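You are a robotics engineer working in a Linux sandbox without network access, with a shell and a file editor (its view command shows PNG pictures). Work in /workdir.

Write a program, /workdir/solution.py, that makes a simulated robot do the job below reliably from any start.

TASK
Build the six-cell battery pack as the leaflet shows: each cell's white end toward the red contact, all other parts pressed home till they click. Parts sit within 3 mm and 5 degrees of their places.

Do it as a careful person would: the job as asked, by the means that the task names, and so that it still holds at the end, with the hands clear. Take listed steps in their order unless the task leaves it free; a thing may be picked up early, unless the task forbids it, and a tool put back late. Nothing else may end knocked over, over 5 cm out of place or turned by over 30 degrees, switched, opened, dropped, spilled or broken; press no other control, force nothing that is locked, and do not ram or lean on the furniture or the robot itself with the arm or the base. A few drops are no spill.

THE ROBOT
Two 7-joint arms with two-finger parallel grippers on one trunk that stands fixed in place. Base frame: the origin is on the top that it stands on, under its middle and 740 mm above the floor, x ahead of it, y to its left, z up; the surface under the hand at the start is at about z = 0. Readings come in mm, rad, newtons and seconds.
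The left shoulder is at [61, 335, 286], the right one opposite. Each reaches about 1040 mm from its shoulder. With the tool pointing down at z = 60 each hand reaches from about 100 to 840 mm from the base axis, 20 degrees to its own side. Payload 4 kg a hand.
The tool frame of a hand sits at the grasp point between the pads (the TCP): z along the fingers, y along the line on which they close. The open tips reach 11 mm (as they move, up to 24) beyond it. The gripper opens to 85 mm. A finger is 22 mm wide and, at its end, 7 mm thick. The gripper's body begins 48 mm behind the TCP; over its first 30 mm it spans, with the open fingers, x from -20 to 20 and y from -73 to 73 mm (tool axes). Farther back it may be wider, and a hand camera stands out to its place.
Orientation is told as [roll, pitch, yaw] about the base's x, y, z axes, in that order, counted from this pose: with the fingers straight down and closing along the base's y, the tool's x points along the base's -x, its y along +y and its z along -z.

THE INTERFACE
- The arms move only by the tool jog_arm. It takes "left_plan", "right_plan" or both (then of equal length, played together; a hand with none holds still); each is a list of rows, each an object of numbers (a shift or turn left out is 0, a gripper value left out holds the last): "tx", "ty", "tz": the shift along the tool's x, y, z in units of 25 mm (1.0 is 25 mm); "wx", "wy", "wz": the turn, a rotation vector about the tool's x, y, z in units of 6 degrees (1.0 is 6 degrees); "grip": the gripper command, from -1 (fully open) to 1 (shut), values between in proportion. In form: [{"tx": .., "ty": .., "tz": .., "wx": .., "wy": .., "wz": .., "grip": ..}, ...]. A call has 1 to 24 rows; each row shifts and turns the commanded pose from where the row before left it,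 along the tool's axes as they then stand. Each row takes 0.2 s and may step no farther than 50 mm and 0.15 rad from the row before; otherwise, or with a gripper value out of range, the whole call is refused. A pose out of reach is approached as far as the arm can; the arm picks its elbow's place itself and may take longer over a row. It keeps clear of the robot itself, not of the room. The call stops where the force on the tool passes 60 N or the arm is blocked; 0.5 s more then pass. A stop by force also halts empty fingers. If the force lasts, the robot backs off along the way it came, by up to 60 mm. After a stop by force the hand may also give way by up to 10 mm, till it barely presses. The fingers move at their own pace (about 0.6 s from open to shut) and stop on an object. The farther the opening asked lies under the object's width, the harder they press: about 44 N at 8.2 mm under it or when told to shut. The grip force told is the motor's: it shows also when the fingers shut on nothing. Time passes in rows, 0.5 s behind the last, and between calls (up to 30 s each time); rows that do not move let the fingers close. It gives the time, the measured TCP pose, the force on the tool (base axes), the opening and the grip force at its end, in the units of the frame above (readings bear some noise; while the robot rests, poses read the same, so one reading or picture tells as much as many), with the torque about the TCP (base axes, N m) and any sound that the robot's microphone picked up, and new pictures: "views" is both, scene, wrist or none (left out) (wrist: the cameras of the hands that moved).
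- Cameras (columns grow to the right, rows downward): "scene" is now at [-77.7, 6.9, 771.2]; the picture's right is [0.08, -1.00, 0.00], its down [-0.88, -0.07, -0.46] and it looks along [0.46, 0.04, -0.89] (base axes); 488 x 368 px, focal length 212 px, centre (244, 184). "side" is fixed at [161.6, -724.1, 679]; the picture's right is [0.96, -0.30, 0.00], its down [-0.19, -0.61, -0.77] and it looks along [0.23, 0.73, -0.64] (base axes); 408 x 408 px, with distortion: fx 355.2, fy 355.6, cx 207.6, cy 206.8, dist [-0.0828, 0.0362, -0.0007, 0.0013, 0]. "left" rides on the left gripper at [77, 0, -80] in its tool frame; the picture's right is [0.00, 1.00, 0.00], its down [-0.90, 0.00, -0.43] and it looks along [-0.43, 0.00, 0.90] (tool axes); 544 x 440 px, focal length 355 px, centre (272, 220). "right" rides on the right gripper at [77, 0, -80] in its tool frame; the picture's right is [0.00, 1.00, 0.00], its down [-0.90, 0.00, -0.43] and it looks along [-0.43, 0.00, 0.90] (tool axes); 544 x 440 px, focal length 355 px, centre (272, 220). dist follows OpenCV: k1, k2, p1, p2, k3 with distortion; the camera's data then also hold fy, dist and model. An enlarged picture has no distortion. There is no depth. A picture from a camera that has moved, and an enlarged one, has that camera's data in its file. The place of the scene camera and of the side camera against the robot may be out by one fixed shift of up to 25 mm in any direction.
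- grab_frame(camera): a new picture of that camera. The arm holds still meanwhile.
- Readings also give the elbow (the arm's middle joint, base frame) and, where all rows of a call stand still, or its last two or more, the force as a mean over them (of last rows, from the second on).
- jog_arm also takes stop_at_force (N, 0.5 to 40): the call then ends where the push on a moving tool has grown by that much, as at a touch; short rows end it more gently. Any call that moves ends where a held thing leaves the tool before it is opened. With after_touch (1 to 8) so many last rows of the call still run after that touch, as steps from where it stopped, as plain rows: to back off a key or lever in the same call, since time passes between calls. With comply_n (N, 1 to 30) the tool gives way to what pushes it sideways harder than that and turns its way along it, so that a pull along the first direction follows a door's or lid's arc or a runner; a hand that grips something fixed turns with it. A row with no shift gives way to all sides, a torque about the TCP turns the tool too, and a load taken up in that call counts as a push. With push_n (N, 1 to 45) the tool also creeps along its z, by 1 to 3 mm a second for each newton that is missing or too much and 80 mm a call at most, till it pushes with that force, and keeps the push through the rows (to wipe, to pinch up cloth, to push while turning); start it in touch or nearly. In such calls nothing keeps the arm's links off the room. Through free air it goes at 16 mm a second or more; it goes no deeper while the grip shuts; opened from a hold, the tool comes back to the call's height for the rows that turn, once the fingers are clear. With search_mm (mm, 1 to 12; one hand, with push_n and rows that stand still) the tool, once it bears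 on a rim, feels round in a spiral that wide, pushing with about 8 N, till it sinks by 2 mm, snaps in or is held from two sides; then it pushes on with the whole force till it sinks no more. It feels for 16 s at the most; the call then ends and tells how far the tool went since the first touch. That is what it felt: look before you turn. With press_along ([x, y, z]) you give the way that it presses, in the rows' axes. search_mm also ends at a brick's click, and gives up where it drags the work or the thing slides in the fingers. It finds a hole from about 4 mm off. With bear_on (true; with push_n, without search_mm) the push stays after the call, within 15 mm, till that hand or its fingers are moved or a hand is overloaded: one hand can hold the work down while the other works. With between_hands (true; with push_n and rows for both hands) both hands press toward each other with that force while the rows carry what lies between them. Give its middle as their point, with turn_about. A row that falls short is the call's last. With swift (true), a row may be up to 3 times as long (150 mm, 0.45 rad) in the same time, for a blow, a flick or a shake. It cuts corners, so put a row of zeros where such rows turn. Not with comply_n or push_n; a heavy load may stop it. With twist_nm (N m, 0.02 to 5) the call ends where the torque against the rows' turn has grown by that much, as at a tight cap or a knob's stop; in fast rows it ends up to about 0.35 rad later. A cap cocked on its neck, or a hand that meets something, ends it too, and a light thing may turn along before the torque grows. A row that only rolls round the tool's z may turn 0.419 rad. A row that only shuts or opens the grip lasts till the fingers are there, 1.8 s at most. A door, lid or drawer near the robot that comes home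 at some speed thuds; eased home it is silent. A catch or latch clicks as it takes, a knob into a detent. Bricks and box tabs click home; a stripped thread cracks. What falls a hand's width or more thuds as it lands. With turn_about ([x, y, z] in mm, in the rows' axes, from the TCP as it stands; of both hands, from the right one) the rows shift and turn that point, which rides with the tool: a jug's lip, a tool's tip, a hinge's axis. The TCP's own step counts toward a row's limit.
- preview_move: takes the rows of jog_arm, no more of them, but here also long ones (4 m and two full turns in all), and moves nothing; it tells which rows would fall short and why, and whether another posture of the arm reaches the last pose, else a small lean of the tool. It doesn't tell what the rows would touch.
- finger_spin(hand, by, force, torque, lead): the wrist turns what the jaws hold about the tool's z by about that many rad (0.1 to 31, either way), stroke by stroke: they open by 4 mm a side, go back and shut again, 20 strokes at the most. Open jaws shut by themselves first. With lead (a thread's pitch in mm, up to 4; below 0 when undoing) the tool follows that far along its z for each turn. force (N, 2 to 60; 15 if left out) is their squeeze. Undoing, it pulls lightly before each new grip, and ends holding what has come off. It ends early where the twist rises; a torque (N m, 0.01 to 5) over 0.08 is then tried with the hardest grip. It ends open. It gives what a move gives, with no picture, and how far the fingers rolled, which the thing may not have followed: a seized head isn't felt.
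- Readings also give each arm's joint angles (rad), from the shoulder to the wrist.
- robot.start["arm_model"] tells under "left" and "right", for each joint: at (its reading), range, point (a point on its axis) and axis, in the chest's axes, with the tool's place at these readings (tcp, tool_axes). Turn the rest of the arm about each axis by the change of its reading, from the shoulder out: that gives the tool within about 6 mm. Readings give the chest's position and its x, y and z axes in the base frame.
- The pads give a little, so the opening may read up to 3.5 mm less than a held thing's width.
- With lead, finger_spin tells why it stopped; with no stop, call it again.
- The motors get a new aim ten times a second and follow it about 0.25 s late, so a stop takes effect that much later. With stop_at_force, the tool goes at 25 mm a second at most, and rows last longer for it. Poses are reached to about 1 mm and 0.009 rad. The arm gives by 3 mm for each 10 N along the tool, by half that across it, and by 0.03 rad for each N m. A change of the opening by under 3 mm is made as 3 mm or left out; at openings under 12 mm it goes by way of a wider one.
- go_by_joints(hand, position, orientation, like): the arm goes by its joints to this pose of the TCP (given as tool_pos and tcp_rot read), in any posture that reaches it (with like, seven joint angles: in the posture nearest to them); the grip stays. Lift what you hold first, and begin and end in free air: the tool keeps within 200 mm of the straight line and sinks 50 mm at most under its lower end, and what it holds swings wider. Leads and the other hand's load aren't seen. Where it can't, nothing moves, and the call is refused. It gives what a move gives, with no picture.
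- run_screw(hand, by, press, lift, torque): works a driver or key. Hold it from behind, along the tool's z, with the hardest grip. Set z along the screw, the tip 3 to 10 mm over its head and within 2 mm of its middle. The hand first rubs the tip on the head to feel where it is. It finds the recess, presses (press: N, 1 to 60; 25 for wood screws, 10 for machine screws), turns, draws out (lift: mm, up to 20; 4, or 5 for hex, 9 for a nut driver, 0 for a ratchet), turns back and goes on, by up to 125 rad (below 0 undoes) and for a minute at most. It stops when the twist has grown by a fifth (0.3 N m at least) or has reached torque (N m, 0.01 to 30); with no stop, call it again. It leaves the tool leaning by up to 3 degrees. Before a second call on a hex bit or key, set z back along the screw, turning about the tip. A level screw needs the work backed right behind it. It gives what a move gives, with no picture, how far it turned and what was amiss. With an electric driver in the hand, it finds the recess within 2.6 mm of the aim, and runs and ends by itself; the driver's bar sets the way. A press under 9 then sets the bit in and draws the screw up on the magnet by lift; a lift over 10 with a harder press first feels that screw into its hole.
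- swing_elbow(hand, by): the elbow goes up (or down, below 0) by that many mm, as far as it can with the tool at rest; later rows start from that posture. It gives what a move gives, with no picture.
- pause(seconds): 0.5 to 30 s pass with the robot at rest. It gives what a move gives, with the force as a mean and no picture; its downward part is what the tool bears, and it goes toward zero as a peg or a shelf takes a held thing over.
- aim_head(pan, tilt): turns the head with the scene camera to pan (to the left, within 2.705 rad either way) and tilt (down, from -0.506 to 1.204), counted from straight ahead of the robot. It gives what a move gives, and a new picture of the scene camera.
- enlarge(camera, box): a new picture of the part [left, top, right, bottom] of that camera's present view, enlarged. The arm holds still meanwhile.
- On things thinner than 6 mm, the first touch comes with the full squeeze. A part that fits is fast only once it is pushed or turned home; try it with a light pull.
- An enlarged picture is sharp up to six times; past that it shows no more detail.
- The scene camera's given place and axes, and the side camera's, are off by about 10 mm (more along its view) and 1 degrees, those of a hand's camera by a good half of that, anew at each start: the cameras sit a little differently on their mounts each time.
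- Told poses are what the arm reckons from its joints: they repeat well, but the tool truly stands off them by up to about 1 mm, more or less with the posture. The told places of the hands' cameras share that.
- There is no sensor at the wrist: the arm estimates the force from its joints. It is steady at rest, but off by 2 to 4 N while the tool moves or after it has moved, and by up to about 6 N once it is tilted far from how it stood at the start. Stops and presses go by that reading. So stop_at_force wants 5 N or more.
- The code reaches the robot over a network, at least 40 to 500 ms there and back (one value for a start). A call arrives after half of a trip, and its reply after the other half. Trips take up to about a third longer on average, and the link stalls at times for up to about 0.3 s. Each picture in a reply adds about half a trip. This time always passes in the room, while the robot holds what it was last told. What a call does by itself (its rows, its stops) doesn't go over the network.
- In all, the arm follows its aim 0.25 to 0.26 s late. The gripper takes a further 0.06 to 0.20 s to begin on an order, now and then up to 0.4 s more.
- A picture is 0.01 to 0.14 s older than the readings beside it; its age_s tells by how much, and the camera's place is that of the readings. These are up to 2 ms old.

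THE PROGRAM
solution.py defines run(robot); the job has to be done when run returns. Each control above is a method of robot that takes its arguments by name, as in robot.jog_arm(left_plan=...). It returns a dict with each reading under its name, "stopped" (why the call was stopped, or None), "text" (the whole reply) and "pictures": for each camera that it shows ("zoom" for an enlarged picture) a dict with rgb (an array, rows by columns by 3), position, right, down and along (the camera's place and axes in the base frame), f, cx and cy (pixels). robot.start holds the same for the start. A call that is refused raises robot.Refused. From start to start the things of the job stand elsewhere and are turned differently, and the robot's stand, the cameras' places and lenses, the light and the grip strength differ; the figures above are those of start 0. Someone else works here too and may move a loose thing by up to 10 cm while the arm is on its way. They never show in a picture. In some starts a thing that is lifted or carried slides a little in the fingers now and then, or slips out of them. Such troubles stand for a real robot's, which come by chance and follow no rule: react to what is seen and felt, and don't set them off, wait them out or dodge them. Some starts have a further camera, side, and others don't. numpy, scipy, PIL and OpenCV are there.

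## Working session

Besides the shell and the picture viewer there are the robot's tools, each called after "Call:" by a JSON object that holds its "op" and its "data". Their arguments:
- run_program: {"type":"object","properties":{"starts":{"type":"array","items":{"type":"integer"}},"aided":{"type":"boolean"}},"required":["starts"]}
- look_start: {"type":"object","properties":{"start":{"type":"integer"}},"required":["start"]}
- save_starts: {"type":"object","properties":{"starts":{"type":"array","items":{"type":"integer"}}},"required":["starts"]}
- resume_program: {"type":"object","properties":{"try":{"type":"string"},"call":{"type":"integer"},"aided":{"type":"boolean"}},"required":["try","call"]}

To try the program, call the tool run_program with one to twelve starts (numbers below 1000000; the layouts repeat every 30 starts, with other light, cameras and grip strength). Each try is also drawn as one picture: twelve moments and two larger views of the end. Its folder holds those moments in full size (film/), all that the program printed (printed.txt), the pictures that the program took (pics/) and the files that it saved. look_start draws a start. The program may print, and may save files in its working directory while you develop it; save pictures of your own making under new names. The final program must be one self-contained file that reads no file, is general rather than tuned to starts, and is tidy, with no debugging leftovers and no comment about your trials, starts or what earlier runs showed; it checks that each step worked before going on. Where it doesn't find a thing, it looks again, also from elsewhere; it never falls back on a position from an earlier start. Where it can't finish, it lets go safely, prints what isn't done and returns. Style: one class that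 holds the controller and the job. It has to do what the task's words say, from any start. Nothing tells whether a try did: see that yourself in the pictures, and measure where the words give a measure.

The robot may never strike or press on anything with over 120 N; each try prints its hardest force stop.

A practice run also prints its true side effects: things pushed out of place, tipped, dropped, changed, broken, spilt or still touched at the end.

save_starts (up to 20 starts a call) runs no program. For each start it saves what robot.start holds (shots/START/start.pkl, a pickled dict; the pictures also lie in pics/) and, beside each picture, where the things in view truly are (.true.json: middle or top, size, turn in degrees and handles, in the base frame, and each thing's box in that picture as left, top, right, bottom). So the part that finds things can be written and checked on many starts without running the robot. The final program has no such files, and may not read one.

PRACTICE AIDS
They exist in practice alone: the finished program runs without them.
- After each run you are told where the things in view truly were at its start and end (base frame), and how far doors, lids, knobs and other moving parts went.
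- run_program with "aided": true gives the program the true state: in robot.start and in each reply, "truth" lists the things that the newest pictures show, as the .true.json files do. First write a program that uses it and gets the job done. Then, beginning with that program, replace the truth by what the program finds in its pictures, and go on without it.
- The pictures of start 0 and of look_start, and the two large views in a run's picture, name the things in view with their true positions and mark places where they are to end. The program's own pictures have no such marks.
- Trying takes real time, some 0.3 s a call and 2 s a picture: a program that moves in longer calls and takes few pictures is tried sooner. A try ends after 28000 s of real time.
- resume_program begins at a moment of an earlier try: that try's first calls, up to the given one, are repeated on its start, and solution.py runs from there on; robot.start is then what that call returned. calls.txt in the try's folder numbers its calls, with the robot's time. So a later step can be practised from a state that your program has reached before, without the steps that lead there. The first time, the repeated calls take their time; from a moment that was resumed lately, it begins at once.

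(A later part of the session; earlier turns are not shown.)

Call:
{"op": "run_program", "data": {"starts": [0]}}

```text
start 0: the program ran to its end; ended at 70 s after 29 calls; force stops 0; side effects: none; picture: runs/013_start0/film.png
truly, at the start (base frame, mm): lithium cell middle [288.0, 392.0, 17.0], turned -100.0 degrees; lithium cell middle [336.0, 383.0, 17.0], turned 80.0 degrees; lithium cell middle [383.0, 375.0, 17.0], turned -100.0 degrees; lithium cell middle [272.0, 301.0, 17.0], turned 80.0 degrees; lithium cell middle [319.0, 293.0, 17.0], turned 80.0 degrees; lithium cell middle [366.0, 284.0, 17.0], turned -100.0 degrees; blue contact bridge middle [566.0, -324.0, 3.0], turned -169.0 degrees; red contact bridge middle [582.0, -256.0, 3.0], turned 129.0 degrees; white contact bridge middle [210.0, -235.0, 3.0], turned 169.0 degrees; white contact bridge middle [286.0, -267.0, 3.0], turned 91.0 degrees; protection board middle [556.0, 43.0, 4.0], turned -90.0 degrees; yellow fuse middle [190.0, 93.0, 3.0], turned -97.0 degrees; white thermal switch middle [294.0, -321.0, 3.0], turned -170.0 degrees; battery lid middle [314.0, 4.0, 7.0], turned -87.0 degrees; locking pin middle [513.0, -196.0, 7.0], turned 152.0 degrees; locking pin middle [270.0, -225.0, 7.0], turned 125.0 degrees
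truly, at the end (base frame, mm): lithium cell middle [288.0, 392.0, 17.0], turned -100.0 degrees; lithium cell middle [336.0, 383.0, 17.0], turned 80.0 degrees; lithium cell middle [383.0, 375.0, 17.0], turned -100.0 degrees; lithium cell middle [272.0, 301.0, 17.0], turned 80.0 degrees; lithium cell middle [319.0, 293.0, 17.0], turned 80.0 degrees; lithium cell middle [366.0, 284.0, 17.0], turned -100.0 degrees; blue contact bridge middle [566.0, -324.0, 3.0], turned -169.0 degrees; red contact bridge middle [582.0, -256.0, 3.0], turned 129.0 degrees; white contact bridge middle [210.0, -235.0, 3.0], turned 169.0 degrees; white contact bridge middle [286.0, -267.0, 3.0], turned 91.0 degrees; protection board middle [556.0, 43.0, 4.0], turned -90.0 degrees; yellow fuse middle [190.0, 93.0, 3.0], turned -97.0 degrees; white thermal switch middle [294.0, -321.0, 3.0], turned -170.0 degrees; battery lid middle [314.0, 4.0, 7.0], turned -87.0 degrees; locking pin middle [513.0, -196.0, 7.0], turned 152.0 degrees; locking pin middle [270.0, -225.0, 7.0], turned 125.0 degrees
fuse camA low cam heights [300.   -26.22 228.85] [300.   132.85 128.3 ] rolls 2.9607654812750255 -0.23704991674713932
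every row is in reach
in l [300.6, 21.5, 124.8] F [-2.5, 0.5, 0.1] w 24.5 0.1 q [0.1, 0.5, -0.4, 2.5, -1.8, 0.6, -0.2] t 23.3 9 
(np.float64(1.1844687417669448), np.float64(0.09251739668466288)) (np.float64(0.30526317367851136), np.float64(0.20027625783618874))
fuse cams up cam heights [ 300.   -135.11  119.95] [300.    18.3  242.85] rolls -0.1808271723147676 2.8613518629362344
every row is in reach
fuse camA up cam heights [ 300.   -135.11  119.95] [300.   127.19 133.95] rolls -0.1808271723147676 -0.28024079065355895
OFF 2.5 0.2 l [299.5, 101.9, 218.5] F [-1.7, 0.1, 0.5] w 24.8 0.0 q [-0.1, 0.2, -0.2, 2.4, -1.1, 0.9, -0.8] t 49.3 20 
every row is in reach
in l [299.1, 16.8, 130.5] F [-2.0, -0.4, 0.1] w 24.8 0.0 q [0.1, 0.5, -0.3, 2.4, -1.8, 0.6, -0.2] t 53.6 21 
(np.float64(1.6506483253491295), np.float64(0.3087230973298806)) (np.float64(0.4848328937102103), np.float64(0.28813529995785064))
pin cam heights [300.   -25.39 227.32] [300.   129.75 130.86] rolls 2.9695144592349036 -0.25713276946950764
every row is in reach
in l [300.4, 17.5, 128.5] F [-2.6, -0.4, 0.4] w 18.7 0.1 q [0.0, 0.5, -0.5, 2.4, -1.8, 0.5, -0.2] t 68.1 27 
(np.float64(0.9747202720734359), np.float64(0.24544650478679844)) (np.float64(1.0896989007152258), np.float64(0.25875279176536886))
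```

```bash
cd /workdir; cat runs/013_start0/printed.txt | sed 's/np.float64//g' | head -12
```

```text
fuse camA low cam heights [300.   -26.22 228.85] [300.   132.85 128.3 ] rolls 2.9607654812750255 -0.23704991674713932
every row is in reach
in l [300.6, 21.5, 124.8] F [-2.5, 0.5, 0.1] w 24.5 0.1 q [0.1, 0.5, -0.4, 2.5, -1.8, 0.6, -0.2] t 23.3 9 
((1.1844687417669448), (0.09251739668466288)) ((0.30526317367851136), (0.20027625783618874))
fuse cams up cam heights [ 300.   -135.11  119.95] [300.    18.3  242.85] rolls -0.1808271723147676 2.8613518629362344
every row is in reach
fuse camA up cam heights [ 300.   -135.11  119.95] [300.   127.19 133.95] rolls -0.1808271723147676 -0.28024079065355895
OFF 2.5 0.2 l [299.5, 101.9, 218.5] F [-1.7, 0.1, 0.5] w 24.8 0.0 q [-0.1, 0.2, -0.2, 2.4, -1.1, 0.9, -0.8] t 49.3 20 
every row is in reach
in l [299.1, 16.8, 130.5] F [-2.0, -0.4, 0.1] w 24.8 0.0 q [0.1, 0.5, -0.3, 2.4, -1.8, 0.6, -0.2] t 53.6 21 
((1.6506483253491295), (0.3087230973298806)) ((0.4848328937102103), (0.28813529995785064))
pin cam heights [300.   -25.39 227.32] [300.   129.75 130.86] rolls 2.9695144592349036 -0.25713276946950764
```

```bash
cd /workdir; wc -l src/*.py; cat src/a_geo.py src/b_things.py
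```

```text
  197 src/a_geo.py
  130 src/b_things.py
  158 src/c_see.py
  202 src/c_tint.py
   46 src/d_arm.py
  733 total
import functools
import itertools
from types import SimpleNamespace as Record

import cv2
import numpy as np
from scipy.spatial import ConvexHull
from scipy.spatial.transform import Rotation

X, Y, Z = np.eye(3)
HANDS = ("left", "right")
OTHER = {"left": "right", "right": "left"}


# --------------------------------------------------------------------------
# Poses: 4 x 4 matrices, millimetres and radians
# --------------------------------------------------------------------------

def unit(v):
    return v / np.maximum(np.linalg.norm(v, axis=-1, keepdims=True), 1e-12)


def frame(axes=None, origin=(0, 0, 0)):
    pose = np.eye(4)
    pose[:3, :3] = np.eye(3) if axes is None else axes
    pose[:3, 3] = origin
    return pose


def shift(*v):
    return frame(None, np.ravel(v))


def turn(vector, about=(0, 0, 0)):
    axes = cv2.Rodrigues(np.array(vector, float))[0]
    return frame(axes, about - axes @ about)


def spin(axis, degrees, about=(0, 0, 0)):
    return turn(axis * np.radians(degrees), about)


def stack(vectors, shifts):
    """Poses from rotation vectors and shifts."""
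    poses = np.tile(np.eye(4), (len(vectors), 1, 1))
    poses[:, :3, :3], poses[:, :3, 3] = Rotation.from_rotvec(vectors).as_matrix(), shifts
    return poses


def inv(pose):
    return np.linalg.inv(pose)


def apply(pose, points):
    """Points in the outer frame; a stack of poses gives a stack of point sets."""
    points = np.asarray(points, float)
    if pose.ndim == 2:
        return points @ pose[:3, :3].T + pose[:3, 3]
    return points @ np.swapaxes(pose[..., :3, :3], -1, -2) + pose[..., None, :3, 3]


def rotvec(axes):
    return Rotation.from_matrix(axes[..., :3, :3]).as_rotvec()


def apart(a, b):
    """Distance (mm) and angle (degrees) between two poses."""
    return np.linalg.norm(a[:3, 3] - b[:3, 3]), np.degrees(np.linalg.norm(rotvec(inv(a) @ b)))


def swing(a, b):
    """Rotation vector of the least turn that takes direction a to direction b."""
    axis = np.cross(a, b)
    return unit(axis) * np.arctan2(np.linalg.norm(axis), a @ b)


def tool(origin, closing, approach):
    """Tool pose with its fingers along `approach`, closing along `closing`."""
    z = unit(np.array(approach, float))
    y = unit(closing - z * (z @ closing))
    return frame(np.column_stack([np.cross(y, z), y, z]), origin)


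def downward(origin, yaw=0.0, pitch=0.0):
    return shift(origin) @ spin(Z, yaw) @ spin(Y, 180 + pitch)


# --------------------------------------------------------------------------
# Shapes: unions of convex solids, with samples along their edges
# --------------------------------------------------------------------------

def block(xs, ys, zs, top=0.0, bottom=0.0):
    """Corners of a box; `top` and `bottom` are the chamfers of these faces."""
    (x0, x1), (y0, y1), (z0, z1) = sorted(xs), sorted(ys), sorted(zs)
    layers = ((z0, bottom), (z0 + bottom, 0), (z1 - top, 0), (z1, top))
    return np.unique([(x, y, z) for z, c in layers
                      for x in (x0 + c, x1 - c) for y in (y0 + c, y1 - c)], axis=0).astype(float)


def pm(half, middle=0.0):
    return middle - half, middle + half


def lathe(profile, sides=32):
    angles = np.arange(sides) * 2 * np.pi / sides
    return np.array([(r * np.cos(a), r * np.sin(a), z) for r, z in profile for a in angles])


def mirrored(solids, *axes):
    for axis in axes:
        solids = solids + [s * (1 - 2 * axis) for s in solids]
    return solids


def depth_in(planes, points):
    return -(points @ planes[:, :3].T + planes[:, 3]).max(axis=-1)


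def hull_edges(corners, hull, step):
    """Samples along the edges of a convex piece: place, direction and the normals of both faces."""
    normals, rows = hull.equations[:, :3], []
    for i, (simplex, neighbours) in enumerate(zip(hull.simplices, hull.neighbors)):
        for k, j in enumerate(neighbours):
            a, b = corners[np.delete(simplex, k)]
            length = np.linalg.norm(b - a)
            if j > i and normals[i] @ normals[j] < 0.9999 and length > 0.3:
                count = max(1, round(length / step))
                rows += [(a + (b - a) * (m + 0.5) / count, (b - a) / length, normals[i], normals[j])
                         for m in range(count)]
    return np.array(rows)


def hull_skin(pieces, hulls, count):
    """Points spread evenly over the pieces (so is every leading run of them), their normals and owners."""
    facets = np.vstack([piece[hull.simplices] for piece, hull in zip(pieces, hulls)])
    owner = np.repeat(np.arange(len(hulls)), [len(hull.simplices) for hull in hulls])
    sides = facets[:, 1:] - facets[:, :1]
    area = np.cumsum(np.linalg.norm(np.cross(sides[:, 0], sides[:, 1]), axis=1)) / 2
    spread = (0.5 + np.arange(count)[:, None] / 1.22074408460576 ** np.arange(1, 4)) % 1
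    facet = np.searchsorted(area, spread[:, 0] * area[-1])
    weights = np.sqrt(spread[:, 1:2]) * np.column_stack([spread[:, 2], 1 - spread[:, 2]])
    at = facets[facet, 0] + np.sum(weights[..., None] * sides[facet], axis=1)
    return at, np.vstack([hull.equations[:, :3] for hull in hulls])[facet], owner[facet], area[-1] / count


def shape(step, solids, marks=None):
    """`solids` and `marks` map paints to convex pieces; marks are thin prints that hide nothing."""
    painted = [(paint, piece) for group in (solids, marks or {}) for paint in group for piece in group[paint]]
    paints, pieces = zip(*painted)
    solids = pieces[:sum(map(len, solids.values()))]
    hulls = [ConvexHull(piece) for piece in pieces]
    planes = [np.unique(hull.equations.round(6), axis=0) for hull in hulls]
    edges = [hull_edges(piece, hull, step) for piece, hull in zip(pieces, hulls)]
    owner = np.repeat(np.arange(len(edges)), list(map(len, edges)))
    at, along, first, second = np.vstack(edges).transpose(1, 0, 2)
    keep = np.ones(len(at), bool)
    for k, solid in enumerate(planes[:len(solids)]):
        def depth(a, b, solid=solid):
            return depth_in(solid, at + 0.15 * (a * first + b * second))
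        seam = ((depth(1, -1) > 0) | (depth(-1, 1) > 0)) & (depth(1, 1) <= 0)
        flush = (depth(1, 0) > -0.01) | (depth(0, 1) > -0.01)
        keep &= (owner == k) | ~((seam & flush) | (depth(0, 0) > 0.03))
    spots, normals, owners, patch = hull_skin(pieces, hulls, 4000)
    bare = np.all([(owners == k) | (depth_in(piece, spots + 0.03 * normals) < 0) for k, piece in enumerate(planes)], 0)
    corners = np.vstack(solids)
    corners = corners[ConvexHull(corners).vertices]
    middle = (corners.min(axis=0) + corners.max(axis=0)) / 2
    return Record(solids=solids, planes=planes[:len(solids)], painted=painted, corners=corners, middle=middle,
                  radius=np.linalg.norm(corners - middle, axis=1).max(),
                  balls=[(s.mean(axis=0), np.linalg.norm(s - s.mean(axis=0), axis=1).max()) for s in solids],
                  at=at[keep], along=along[keep], first=first[keep], second=second[keep],
                  spots=spots[bare], normals=normals[bare], paints=np.array(paints)[owners[bare]], area=patch * bare.sum())


def moved(form, pose):
    """The edges and solids of a shape in an outer frame."""
    axes = pose[:3, :3].T
    return Record(at=apply(pose, form.at), along=form.along @ axes, first=form.first @ axes, second=form.second @ axes,
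                  planes=[planes @ inv(pose) for planes in form.planes], middle=apply(pose, form.middle),
                  balls=[(apply(pose, middle), radius) for middle, radius in form.balls])


def screened(thing, pose, points, eye):
    """Which points the thing hides from the eye."""
    points, eye = apply(inv(pose), points), apply(inv(pose), eye)
    rays = unit(points - eye)
    hidden = np.zeros(len(points), bool)
    for planes, (middle, radius) in zip(thing.planes, thing.balls):
        near = np.flatnonzero(~hidden & (np.sum((middle - eye) ** 2) - (rays @ (middle - eye)) ** 2 < radius ** 2))
        if len(near):
            a = points[near] @ planes[:, :3].T + planes[:, 3] + 0.05
            b = planes[:, :3] @ eye + planes[:, 3] + 0.05
            cross = a / np.where(a == b, 1e-9, a - b)
            enter = np.where(a > 0, np.where(b > 0, 2, cross), 0).max(axis=1)
            leave = np.where((a <= 0) & (b > 0), cross, 1).min(axis=1)
            hidden[near] = enter < leave
    return hidden


# --------------------------------------------------------------------------
# The things of the job, each in its own frame
# --------------------------------------------------------------------------

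UNSEEN, MAT, WOOD, ORANGE, RED, BLUE, YELLOW, GREEN, PCB, WHITE, GREY, BLACK, METAL, PAPER, TAKEN = range(15)


def tray_shape():
    """Tray in its wooden jig: x toward the red end, z from the bench."""
    def wall(outer, inner, ends, foot, top):
        rim = inner + np.sign(outer - inner)
        return np.array([(u, v, z) for v in ends for u, z in
                         ((outer, foot), (outer, top), (rim, top), (inner, top - 1), (inner, foot))], float)
    swap, flip = [1, 0, 2], np.array([-1, 1, 1])
    ribs = [block(xs, pm(1.5, 6.3), (13, 21), top=1) for xs in ((20, 32.8), (39.2, 52), (92, 104.8))]
    stops = mirrored([block((111.1, 113.6), (13, 24), (13, 21), top=1)], Y)
    socket = mirrored([wall(12.3, 9.9, pm(3.45, 119.5), 13, 19)[:, swap]], Y) + [
        wall(125.3, 122.95, pm(12.3), 13, 19), wall(113.7, 116.05, pm(12.3), 13, 19)]
    end = [wall(140, 137, pm(27), 10, 22), lathe([(5.5, 13), (5.5, 32.2)], 24) + 131 * X]
    tray = [block(pm(139), pm(29), (10, 13))] + mirrored([wall(30, 27, pm(140), 10, 22)[:, swap]], Y)
    jig = mirrored([block((116.5, 140), (30.5, 40.5), (10, 17)), block((140.5, 150.5), (6.5, 40.5), (10, 17))], X, Y)
    return shape(2.5, {GREY: tray + mirrored(end, X) + mirrored(ribs, X, Y),
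                       WOOD: jig + [block(pm(155), pm(46), (0, 10))], RED: stops, YELLOW: socket,
                       BLUE: [s * flip for s in stops], WHITE: [s * flip for s in socket]},
                 {BLACK: mirrored([lathe([(2.8, 32.2), (2.8, 32.26)], 24) + 131 * X], X)})


def bridge_shape(paint):
    wings = mirrored([block(pm(2.7), (1.6, 26.2), (-4.5, 9.5), top=0.8)], Y)
    return shape(1.2, {paint: wings + [block(pm(2.7), pm(26.2), (-9.5, -4.5), bottom=0.8)]},
                 {METAL: mirrored([block(pm(2.76), (12.4, 22.4), (-5.5, 4.5))], Y)})


def fuse_shape(paint):
    return shape(0.8, {paint: [block(pm(3), pm(9.5), pm(9.5), 0.8, 0.8)]})


def cell_shape():
    body, band = (lathe(profile)[:, [2, 0, 1]] for profile in
                  ([(8.3, -32.5), (9.1, -31.7), (9.1, 22.5)], [(9.1, 22.5), (9.1, 31.7), (8.3, 32.5)]))
    return shape(1.5, {GREEN: [body], WHITE: [band]})


def lid_shape():
    def label(x, length, width):
        return block(pm(length, x), pm(width), (13, 13.06))
    return shape(2.5, {GREY: [block(pm(140), pm(30), (0, 13))]},
                 {WHITE: [label(-68, 42, 17)], YELLOW: [label(68, 42, 11)],
                  METAL: [label(0, 14.9, 4.9), label(-131, 2.9, 2.9), label(131, 2.9, 2.9)]})


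def rack_shape():
    cradles = [block(pm(5, x), pm(1.5, y + side), (8, 13))
               for x in (-70, -22, 22, 70) for y in (-48, 0, 48) for side in (-10.5, 10.5)]
    return shape(4.0, {WOOD: [block(pm(90), pm(68), (0, 8))] + cradles})


def leaflet_shape():
    """A card tent, known by the foot of its front and the mat round it."""
    def across(section):
        return np.array([(x, y, z) for x in pm(210) for y, z in section], float)
    apron = [block(pm(250), (-122, -97), (0, 0.1))] + mirrored([block((211, 250), (-97, -50), (0, 0.1))], X)
    form = shape(8.0, {UNSEEN: [across([(-96.5, 0), (96.5, 0), (0, 265)])]},
                 {PAPER: [across([(-96.6, 0), (-96.4, 0), (-67.5, 80)])], MAT: apron})
    shown = form.paints != UNSEEN
    form.spots, form.normals, form.paints = form.spots[shown], form.normals[shown], form.paints[shown]
    form.middle, form.area = np.array([0, -93.0, 10]), form.area * shown.mean()
    return form


UPRIGHT = [np.eye(4)]
LYING = [spin(Y, 90), spin(Y, -90)]
HALF_TURN = [np.eye(4), spin(Z, 180)]


def kind(name, form, paint, rests=UPRIGHT, heights=(0,), **more):
    """`rests` are the ways it may lie, `heights` the levels it may lie on."""
    return Record(name=name, shape=form, paint=paint, rests=rests, heights=heights, **more)


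TRAY = kind("tray", tray_shape(), GREY)
BLOCK = kind("contact block", shape(4.0, {WOOD: [block(pm(80), pm(68), (0, 16))]}), WOOD)
HOLDER = kind("board holder", shape(4.0, {WOOD: [block(pm(120), pm(18), (0, 12))]}), WOOD)
RACK = kind("cell rack", rack_shape(), WOOD)
RAIL = kind("rail", shape(6.0, {ORANGE: [block(pm(272), pm(7.5), (0, 18))]}), ORANGE)
LEAFLET = kind("leaflet", leaflet_shape(), WHITE)

TRUNK = kind("trunk", shape(20.0, {UNSEEN: [lathe([(47, 0), (47, 22)], 12), block(pm(24), pm(24), (0, 740))] + [
    lathe([(49, 0), (49, 340)], 12) + (60, y, 0) for y in (330, -330)]}), UNSEEN)

BRIDGES = {paint: kind(name + " bridge", bridge_shape(paint), paint, LYING)
           for name, paint in (("red", RED), ("blue", BLUE), ("white", WHITE))}
FUSE = kind("yellow fuse", fuse_shape(YELLOW), YELLOW, LYING)
SWITCH = kind("thermal switch", fuse_shape(WHITE), WHITE, LYING)
CELL = kind("cell", cell_shape(), GREEN, UPRIGHT, (8,))
BOARD = kind("board", shape(2.0, {PCB: [block(pm(1.1), pm(110), (0, 13))], BLACK: [block(pm(4), pm(14), (8, 25))]}),
             PCB, LYING + UPRIGHT, (0, 8.5))
LID = kind("lid", lid_shape(), GREY)
PIN = kind("pin", shape(0.7, {ORANGE: [lathe([(6.5, 0), (6.5, 7.2), (5.7, 8)]),
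                                       lathe([(1.5, -12), (2.5, -11), (2.5, 0)], 24)]}), ORANGE, LYING[:1])


def tip_reach(opening):
    """How far the finger tips stand beyond the TCP: they ride on 57.5 mm links."""
    return np.sqrt(57.5 ** 2 - (opening / 2 - 5.7) ** 2) - 33.0


@functools.lru_cache(None)
def pads_shape(opening):
    tip = tip_reach(opening)
    outline = [(side * (6 + 5 * np.cos(a)), tip - 5 + 5 * np.sin(a))
               for side in (1, -1) for a in np.linspace(0, np.pi / 2, 7)] + [(11, tip - 37.5), (-11, tip - 37.5)]
    layers = [np.array([(x, opening / 2 + y, z) for x, z in outline for y in ys]) for ys in ((-0.3, 1.15), (1.16, 6.1))]
    return shape(1.0, {GREY: mirrored(layers[:1], Y)}, {GREY: mirrored(layers[1:], Y)})


def finger_pieces(opening):
    """Pad, the link behind it and the linkage above, for both fingers."""
    half, tip = opening / 2, tip_reach(opening)

    def piece(width, outline):
        return np.array([(x, y, z) for x in pm(width) for y, z in outline], float)
    wide = max(64, half + 31)
    return mirrored([
        block(pm(11), (half, half + 7), (tip - 37.5, tip)),
        piece(7.5, [(half + 7, tip - 5), (half + 13.5, tip - 6), (half + 31, tip - 48), (half + 7, tip - 48)]),
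        piece(20, [(half + 1, tip - 39), (half + 14, tip - 39), (half + 31, tip - 47), (wide, -62), (wide, -100),
                   (0, -100), (0, -66)])], Y)
```

```bash
cd /workdir; cat src/c_see.py src/c_tint.py src/d_arm.py
```

```text
# --------------------------------------------------------------------------
# Seeing: pictures, and shapes fitted to their edges
# --------------------------------------------------------------------------

MOUNT = frame(np.array([[0, 1, 0], [-0.9028, 0, -0.4301], [-0.4301, 0, 0.9028]]).T, (77.0, 0, -80.5))


def make_view(picture, correction=np.eye(4)):
    u, _, v = np.linalg.svd(np.column_stack([picture[k] for k in ("right", "down", "along")]))
    return Record(pose=frame(u @ v, picture["position"]) @ correction, f=picture["f"], rgb=picture["rgb"],
                  centre=np.array([picture["cx"], picture["cy"]]) - 0.5, size=np.array(picture["rgb"].shape[1::-1]),
                  screens=[], cache={})


def project(view, points):
    local = apply(inv(view.pose), points)
    return local[..., :2] / np.maximum(local[..., 2:], 1.0) * view.f + view.centre


def on_level(view, pixels, height):
    """Where the rays through these pixels meet a level plane."""
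    flat = (np.asarray(pixels) - view.centre) / view.f
    rays = np.concatenate([flat, np.ones_like(flat[..., :1])], axis=-1) @ view.pose[:3, :3].T
    return view.pose[:3, 3] + rays * (height - view.pose[2, 3]) / np.minimum(rays[..., 2:], -1e-3)


def in_picture(view, pixels, margin=3):
    return np.all((pixels >= margin) & (pixels <= view.size - 1 - margin), axis=-1)


def sample(image, pixels):
    pixels = np.asarray(pixels, np.float32)
    return cv2.remap(image, pixels[..., 0], pixels[..., 1], cv2.INTER_LINEAR, borderMode=cv2.BORDER_REPLICATE)


def smoothed(view, blur):
    """The picture on a scale on which the grain is alike in light and dark."""
    blur = round(2 ** (round(2 * np.log2(blur)) / 2), 2)
    if blur not in view.cache:
        view.cache[blur] = cv2.GaussianBlur(16 * np.sqrt(view.rgb.astype(np.float32) + 8), (0, 0), blur)
    return view.cache[blur]


def visible_edges(thing, pose, view, screens=()):
    """Indices of the edge samples of a thing that a view should show."""
    eye = view.pose[:3, 3]
    to_eye = apply(inv(pose), eye) - thing.at
    first, second = (np.sum(n * to_eye, axis=1) > 0 for n in (thing.first, thing.second))
    sharp = np.sum(thing.first * thing.second, axis=1) < 0.9
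    points = apply(pose, thing.at)
    index = np.flatnonzero(((first != second) | (first & sharp)) & in_picture(view, project(view, points)))
    for screen in ((thing, pose), *screens, *view.screens):
        index = index[~screened(*screen, points[index], eye)]
    return index


def edge_normals(view, points, along):
    pixels = project(view, points)
    tangent = unit(project(view, points + 0.1 * along) - pixels)
    return pixels, np.stack([tangent[..., 1], -tangent[..., 0]], axis=-1)


def find_edges(view, pixels, normals, reach):
    """Offset along each normal to the likeliest picture edge within reach (pixels), and its contrast."""
    step = max(0.5, reach / 12)
    offsets = np.arange(-np.ceil(reach / step) - 2, np.ceil(reach / step) + 2.5) * step
    image = smoothed(view, max(0.7, step))
    line = pixels[:, None] + offsets[:, None] * normals[:, None]
    side = 1.5 * max(1.0, step) * normals[:, None, ::-1] * (1, -1)
    profile = sum(sample(image, line + k * side) for k in (-1, 0, 1)) / 3
    slope = np.linalg.norm(profile[:, 2:] - profile[:, :-2], axis=2) * max(1.0, 0.5 / step + 0.5) / 2
    middle = slope[:, 1:-1]
    peaks = (middle >= slope[:, 2:]) & (middle > slope[:, :-2]) & (middle > 1.5)
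    merit = peaks * np.sqrt(middle) * np.exp(-0.5 * (offsets[2:-2] / (0.6 * reach)) ** 2)
    best, rows = merit.argmax(axis=1), np.arange(len(pixels))
    a, b, c = (slope[rows, best + k] for k in range(3))
    offset = offsets[2:-2][best] + step * np.clip(0.5 * (a - c) / np.minimum(a - 2 * b + c, -1e-6), -1, 1)
    return offset, b * peaks[rows, best]


def fit(thing, pose, views, reaches, slack=(10, 10, 10, 0.5, 0.5, 0.5), screens=(), basis=np.eye(3)):
    """Move a shape onto the edges in the views, searching as far as `reaches` says (mm) in turn.

    `slack` is how far the pose is expected to be out: along and about the axes of `basis`.
    Gives the pose and the share of the shape's edges that the pictures bear out."""
    things = thing if isinstance(thing, list) else [thing] * len(views)
    total, borne, seen = np.zeros(6), 0.0, 0
    stiffness = np.diag(1 / np.square(np.array(slack, float)))
    pivot = things[0].middle
    for number, reach in enumerate(reaches):
        middle = apply(pose, pivot)
        if number % 2 == 0:
            indices = [visible_edges(t, pose, v, screens) for t, v in zip(things, views)]
        rows, borne, seen = [], 0.0, 0
        for one, view, index in zip(things, views, indices):
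            if len(index) < 3:
                continue
            points = apply(pose, one.at[index])
            pixels, normals = edge_normals(view, points, one.along[index] @ pose[:3, :3].T)
            scale = view.f / apply(inv(view.pose), points)[:, 2]
            wide = max(reach * np.median(scale), 1.5)
            offset, contrast = find_edges(view, pixels, normals, wide)
            across = np.column_stack([normals, -np.sum(normals * (pixels - view.centre), axis=1) / view.f])
            across = across @ view.pose[:3, :3].T * scale[:, None]
            jacobian = np.hstack([across @ basis, np.cross(points - middle, across) @ basis])
            trust = np.minimum(contrast / 5, 1)
            rows.append(np.column_stack([jacobian, offset, trust, np.full(len(index), wide)]))
            borne += np.sum(np.minimum(contrast / 3, 1) * (np.abs(offset) < np.maximum(0.25 * scale, 0.9)))
            seen += len(index)
        if not rows:
            return pose, 0.0
        rows = np.vstack(rows)
        jacobian, offset, trust, wide = rows[:, :6], rows[:, 6], rows[:, 7], rows[:, 8]
        change = np.zeros(6)
        for tight in (0.6, 0.4, 0.3):
            weight = trust / (1 + ((offset - jacobian @ change) / (tight * wide)) ** 2) / np.maximum(wide, 2) ** 2
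            weighted = jacobian * weight[:, None]
            change = np.linalg.solve(weighted.T @ jacobian + stiffness, weighted.T @ offset - stiffness @ total)
        total += change
        pose = shift(basis @ change[:3]) @ turn(basis @ change[3:], middle) @ pose
    return pose, borne / max(seen, 1)


def edge_maps(view, blur):
    """Contrast across each of eight directions, levelled so that faint edges count too."""
    key = ("edges", blur)
    if key not in view.cache:
        image = smoothed(view, blur)
        gx, gy = (cv2.Sobel(image, cv2.CV_32F, *order) * (blur / 8) for order in ((1, 0), (0, 1)))
        xx, yy, xy = (np.sum(a * b, axis=2) for a, b in ((gx, gx), (gy, gy), (gx, gy)))
        strength, angle = np.sqrt(xx + yy), 0.5 * np.arctan2(2 * xy, xx - yy)
        level = strength / (strength + 4)
        view.cache[key] = np.stack([level * np.cos(angle - k * np.pi / 8) ** 8 for k in range(8)])
    return view.cache[key]


def edge_score(view, points, along, blur):
    """Mean contrast under each of a stack of edge sample sets."""
    pixels, normals = edge_normals(view, points, along)
    sector = np.round(np.arctan2(normals[..., 1], normals[..., 0]) * 8 / np.pi).astype(int) % 8
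    spot = np.clip(pixels.round().astype(int), 0, view.size - 1)
    return np.mean(edge_maps(view, blur)[sector, spot[..., 1], spot[..., 0]] * in_picture(view, pixels), axis=-1)


def grid(*ranges):
    return np.array(list(itertools.product(*ranges)), float)


def find_pads(view, pads):
    """Rough pose of the finger pads in a view whose frame is the tool's."""
    index = visible_edges(pads, np.eye(4), view)[::4]
    offsets = grid(*[np.arange(-n, n + 1, step) for n, step in ((14, 1.4), (14, 1.4), (30, 3))]) @ MOUNT[:3, :3].T
    scores = edge_score(view, pads.at[index] + offsets[:, None], pads.along[index], 2.0)
    fits = [fit(pads, shift(offsets[k]), [view], (1.2, 0.8, 0.5, 0.4), (5, 5, 5, 0.01, 0.01, 0.01))
            for k in np.argsort(-scores)[:5]]
    return max(fits, key=lambda found: found[1])


# --------------------------------------------------------------------------
# Finding things by their colours
# --------------------------------------------------------------------------

def tints(rgb):
    """Log ratios of red and blue to green, and the log of the brightness."""
    log = np.log(cv2.GaussianBlur(rgb.astype(np.float32), (0, 0), 0.8) + 4)
    return np.dstack([log[..., 0] - log[..., 1], log[..., 2] - log[..., 1], log.max(axis=2)])


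def mat_tint(views):
    """The tint of the bench's mat, which sets a camera's white balance."""
    seen = np.vstack([tints(view.rgb)[::4, ::4].reshape(-1, 3) for view in views])
    seen = seen[(seen[:, 0] < -0.12) & (seen[:, 1] > seen[:, 0]) & (seen[:, 2] > 3.6)]
    return np.median(seen, axis=0)


def paint_table():
    """The paint for each tint counted from the mat's, in steps of 0.01 from -2."""
    tracks = {MAT: [(-0.03, 0), (0.06, -0.03)], GREY: [(0.3, 0.03), (0.35, -0.04)],
              WOOD: [(0.5, -0.2), (0.63, -0.47), (0.78, -0.9)], ORANGE: [(0.72, -0.24), (0.85, -0.45), (1.05, -1.2)],
              RED: [(0.8, 0.02), (1.45, -0.12), (1.99, -0.3)], BLUE: [(0.1, 0.33), (-0.27, 0.55), (-0.6, 0.8)],
              YELLOW: [(0.45, -0.62), (0.5, -1.4), (0.55, -1.99)], GREEN: [(-0.17, -0.15), (-0.5, -0.22), (-1.2, -0.3)],
              PCB: [(0.02, -0.24), (-0.4, -0.55), (-0.8, -0.8)]}
    distances = []
    for track in tracks.values():
        line = cv2.polylines(np.ones((400, 400), np.uint8), [np.int32(np.array(track) * 100 + 200)], False, 0)
        distances.append(cv2.distanceTransform(line, cv2.DIST_L2, 5))
    return np.where(np.min(distances, axis=0) < 25, np.array(list(tracks))[np.argmin(distances, axis=0)], UNSEEN)


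def reward_table():
    """What it says for a pose that a spot of one paint shows as another."""
    table = np.full((15, 15), -1.0, np.float32)
    table[:, [WOOD, TAKEN]] = -0.5
    table[[WOOD, METAL, PAPER], WOOD + 1:] = -0.2
    for paint, shown in {WHITE: {GREY: 0.4}, GREY: {BLACK: 0.7, WHITE: -0.3}, BLACK: {GREY: 0.6},
                         METAL: {WHITE: 0.6, GREY: 0.6, BLACK: 0.3, MAT: -0.3}, PAPER: {WHITE: 1, GREY: 0.5},
                         GREEN: {PCB: 0.3, WHITE: -0.2, GREY: -0.2}, PCB: {GREEN: 0.5, GREY: -0.2, BLACK: 0},
                         WOOD: {ORANGE: 0.3}, ORANGE: {RED: 0.3}}.items():
        table[paint, list(shown)] = list(shown.values())
    np.fill_diagonal(table, 1)
    table[:, UNSEEN] = table[UNSEEN] = 0
    return table


PAINT_TABLE, REWARD = paint_table().astype(np.uint8), reward_table()


def outline(view, points, margin=0):
    """Mask of the pixels that a convex piece covers, and `margin` pixels round it."""
    mask, local = np.zeros(view.rgb.shape[:2], np.uint8), apply(inv(view.pose), points)
    ahead, behind = local[local[:, 2] >= 10], local[local[:, 2] < 10, None]
    if len(ahead):
        cut = behind + (ahead - behind) * (10 - behind[..., 2:]) / (ahead - behind)[..., 2:]
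        local = np.vstack([ahead, *cut])
        corners = cv2.convexHull((local[:, :2] / local[:, 2:] * view.f + view.centre).round().astype(np.int32))
        cv2.polylines(cv2.fillConvexPoly(mask, corners, 1), [corners], True, 1, 2 * round(margin) + 1)
    return mask > 0


def label(view, mat, hiding):
    """Give each pixel its paint; those behind the `hiding` pieces count as unseen."""
    tint = tints(view.rgb) - mat
    index = np.clip(tint[..., :2] * 100 + 200, 0, 399).astype(int)
    paint, light = PAINT_TABLE[index[..., 1], index[..., 0]], tint[..., 2]
    paint[(paint == GREY) & (light > -0.05)] = WHITE
    paint[((paint == GREY) & (light < -0.9)) | (light < -1.5)] = BLACK
    square = np.ones((3, 3), np.uint8)
    solid = cv2.dilate(paint, square) == cv2.erode(paint, square)
    paint[(cv2.dilate(solid.astype(np.uint8), square) == 0) & (paint != PCB)] = UNSEEN
    for piece in hiding:
        paint[outline(view, piece, view.f / 120)] = UNSEEN
    paint[[0, -1]] = paint[:, [0, -1]] = UNSEEN
    view.paint = paint


def pixels_per_mm(view, point):
    return view.f / max(apply(inv(view.pose), point)[2], 20.0)


def showing(views, form, pose):
    """The views that show the middle of a thing, or would with a small move."""
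    middle = apply(pose, form.middle)
    return [view for view in views
            if in_picture(view, project(view, middle), -0.6 * form.radius * pixels_per_mm(view, middle))]


def strike_out(views, form, pose):
    """Take the pixels that a thing accounts for out of the search for others."""
    for view in views:
        margin = 3.5 * pixels_per_mm(view, apply(pose, form.middle))
        for paint, piece in form.painted:
            own = REWARD[paint] > (-0.3 if paint in (UNSEEN, GREEN) else 0.35)
            own[[UNSEEN, MAT]] = False
            view.paint[outline(view, apply(pose, piece), margin) & own[view.paint]] = TAKEN


def paint_score(form, poses, views, count):
    """For each pose: the area that shows the right paint less that which doesn't, and the area seen."""
    spots, normals, paints = form.spots[:count].astype(np.float32), form.normals[:count], form.paints[:count]
    spots4 = np.vstack([spots.T, np.ones(len(spots), np.float32)])
    net, seen = np.zeros((2, len(poses)))
    for view in views:
        local = inv(view.pose) @ poses
        middle = local[:, :3, :3] @ form.middle + local[:, :3, 3]
        near = np.flatnonzero(np.all(np.abs(middle[:, :2] * view.f + (view.centre - view.size / 2) * middle[:, 2:])
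                                     < view.size / 2 * middle[:, 2:] + form.radius * view.f, axis=1))
        points = local[near, :3].astype(np.float32) @ spots4
        scale = view.f / np.maximum(points[:, 2], 1)
        u, v = (np.clip(points[:, k] * scale + np.float32(view.centre[k] + 0.5), 0, view.size[k] - 1).astype(np.int32)
                for k in (0, 1))
        shown = view.paint[v, u]
        facing = np.maximum(-np.einsum("nij,ni->nj", local[near, :3, :3], unit(middle[near])) @ normals.T, 0)
        net[near] += np.sum(facing * REWARD[paints, shown], axis=1)
        seen[near] += np.sum(facing * (shown > 0), axis=1)
    return net * form.area / len(spots), seen * form.area / len(spots)


def climb(form, poses, views, spread, rounds=14, basis=np.eye(3), floor=-1.5):
    """Improve each pose by shrinking random steps of `spread` along and about the axes of `basis`."""
    random, tries = np.random.default_rng(0), 24
    for size in np.geomspace(1, 0.06, rounds):
        steps = random.normal(size=(len(poses), tries, 6)) * spread * size * (random.random((1, tries, 6)) < 0.6)
        steps[:, 0] = 0
        steps, trial = steps.reshape(-1, 6), np.repeat(poses, tries, axis=0)
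        middle = apply(trial, form.middle[None])[:, 0]
        moves = stack(steps[:, 3:] @ basis.T, middle + steps[:, :3] @ basis.T)
        trial[:, :3, 3] -= middle
        trial = moves @ trial
        trial[:, 2, 3] += np.maximum(floor - apply(trial, form.corners)[..., 2].min(axis=1), 0)
        net = paint_score(form, trial, views, 150 if size > 0.25 else 500)[0].reshape(-1, tries)
        poses = trial.reshape(-1, tries, 4, 4)[np.arange(len(poses)), net.argmax(axis=1)]
    return poses[np.argsort(-net.max(axis=1))]


def likeness(sort, pose, views):
    """How well a pose accounts for the colours, at most 1: its paint inside, and not round it."""
    net, seen = (value[0] for value in paint_score(sort.shape, pose[None], views, 3000))
    stray = ring = 0
    for view in showing(views, sort.shape, pose):
        scale, corners = pixels_per_mm(view, apply(pose, sort.shape.middle)), apply(pose, sort.shape.corners)
        shown = view.paint[outline(view, corners, 4.5 * scale + 1) & ~outline(view, corners, 1.5 * scale + 1)]
        stray, ring = stray + np.sum(shown == sort.paint), ring + len(shown)
    return net / (seen + 0.12 * sort.shape.area) - stray / max(ring, 1)


def seeds(sort, views, allowed):
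    """Resting poses at all places where the pictures show the thing's paint."""
    form, poses = sort.shape, []
    pitch = np.clip(form.radius / 8, 3, 14)
    turns = np.array([spin(Z, a) for a in np.arange(0, 360, 30 if form.radius < 20 else 12 if form.radius < 60 else 6)])
    for rest, height in itertools.product(sort.rests, sort.heights):
        lying = rest @ shift(-form.middle)
        level = height - apply(lying, form.corners)[:, 2].min()
        places = []
        for view in views:
            _, parts, sizes, _ = cv2.connectedComponentsWithStats(np.uint8(REWARD[sort.paint] > 0.35)[view.paint])
            scale = view.f / (view.pose[2, 3] - level)
            fitting = (sizes[:, 4] > 0.01 * form.area * scale ** 2) & (
                (sizes[:, 2:4].max(axis=1) < 5 * form.radius * scale) | (form.radius > 60))
            stride = max(1, int(pitch * scale / 2))
            rows, columns = np.nonzero((fitting[parts] & (parts > 0))[::stride, ::stride])
            places.append(on_level(view, np.column_stack([columns, rows]) * stride, level))
        places = np.vstack(places)
        places = np.unique((places[allowed(places), :2] / pitch).round(), axis=0) * pitch
        found = np.tile(turns @ lying, (len(places), 1, 1))
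        found[:, :3, 3] += np.repeat(np.column_stack([places, np.full(len(places), level)]), len(turns), axis=0)
        poses.append(found)
    return np.vstack(poses)


def search(sort, views, allowed, spread, places=5):
    """Poses of a kind of thing at the likeliest places where `allowed` holds, the best first."""
    form, poses, found = sort.shape, seeds(sort, views, allowed), []
    for count, keep in ((30, 4000), (150, 4000)):
        net = np.concatenate([paint_score(form, part, views, count)[0]
                              for part in np.array_split(poses, len(poses) // 5000 + 1)])
        poses = poses[np.argsort(-net)[:keep]]
    while len(poses) and len(found) < places:
        middles = apply(poses, form.middle[None])[:, 0]
        near = np.linalg.norm(middles - middles[0], axis=1) < np.clip(0.9 * form.radius, 14, 60)
        group, poses = poses[near], poses[~near]
        starts = []
        while len(group) and len(starts) < 5:
            starts.append(group[0])
            group = group[np.einsum("nij,ij->n", group[:, :3, :3], group[0, :3, :3]) < 2.7]
        pose = climb(form, np.array(starts), showing(views, form, starts[0]), spread)[0]
        found.append((likeness(sort, pose, views), pose))
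    return sorted(found, key=lambda entry: -entry[0])


def mat_border(views):
    """Lines round the mat, as planes."""
    seen = []
    for view in views:
        _, parts, sizes, _ = cv2.connectedComponentsWithStats((view.paint == MAT).astype(np.uint8))
        rows, columns = np.nonzero(((sizes[:, 4] > 0.04 * parts.size)[parts] & (parts > 0))[::4, ::4])
        seen.append(on_level(view, np.column_stack([columns, rows]) * 4, 0)[:, :2])
    return np.insert(ConvexHull(np.vstack(seen)).equations, 2, 0, axis=1)


# --------------------------------------------------------------------------
# The arms: a plain model with the elbow up, and paths as rows for jog_arm
# --------------------------------------------------------------------------

SHOULDER = {"left": np.array([60.0, 330.0, 286.0]), "right": np.array([60.0, -330.0, 286.0])}
UPPER_ARM, FOREARM, WRIST_TO_TCP = 420.8, 314.4, 309.5


def posture(hand, poses):
    """Span from shoulder to wrist, bend and roll of the wrist, and the places of elbow and wrist."""
    wrist = poses[..., :3, 3] - WRIST_TO_TCP * poses[..., :3, 2]
    line = wrist - SHOULDER[hand]
    span = np.linalg.norm(line, axis=-1)
    out = unit(line * (1, 1, 0))
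    rise = np.arcsin(line[..., 2] / span) + np.arccos(
        np.clip((UPPER_ARM ** 2 + span ** 2 - FOREARM ** 2) / (2 * UPPER_ARM * span), -1, 1))
    elbow = SHOULDER[hand] + UPPER_ARM * (np.cos(rise)[..., None] * out + np.sin(rise)[..., None] * Z)
    local = np.einsum("...ij,...i->...j", poses[..., :3, :3], unit(wrist - elbow))
    roll = np.arctan2(-local[..., 1], local[..., 0]) * (1 if hand == "left" else -1)
    return Record(span=span, bend=np.arccos(np.clip(local[..., 2], -1, 1)), roll=roll, elbow=elbow, wrist=wrist)


def glide(start, goal, windings=0, stride=45.0, sweep=0.14):
    """Poses along a straight line, the tool leaning over the short way and rolling about its own z."""
    lean = swing(start[:3, 2], goal[:3, 2])
    rest = inv(turn(lean) @ start) @ goal
    roll = np.arctan2(rest[1, 0], rest[0, 0]) + 2 * np.pi * windings
    way = goal[:3, 3] - start[:3, 3]
    count = int(np.ceil(max(np.linalg.norm(way) / stride, np.hypot(np.linalg.norm(lean), roll) / sweep, 1)))
    return [frame((turn(lean * s) @ start @ turn(Z * roll * s))[:3, :3], start[:3, 3] + s * way)
            for s in np.arange(1, count + 1) / count]


def as_rows(start, poses):
    rows = []
    for a, b in zip([start, *poses], poses):
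        step = inv(a) @ b
        values = np.r_[step[:3, 3] / 25, np.degrees(rotvec(step)) / 6]
        rows.append(dict(zip(("tx", "ty", "tz", "wx", "wy", "wz"), map(float, values))))
    return rows


def grip_value(opening):
    return float(np.clip(1 - opening / 42.6, -1, 1))
```

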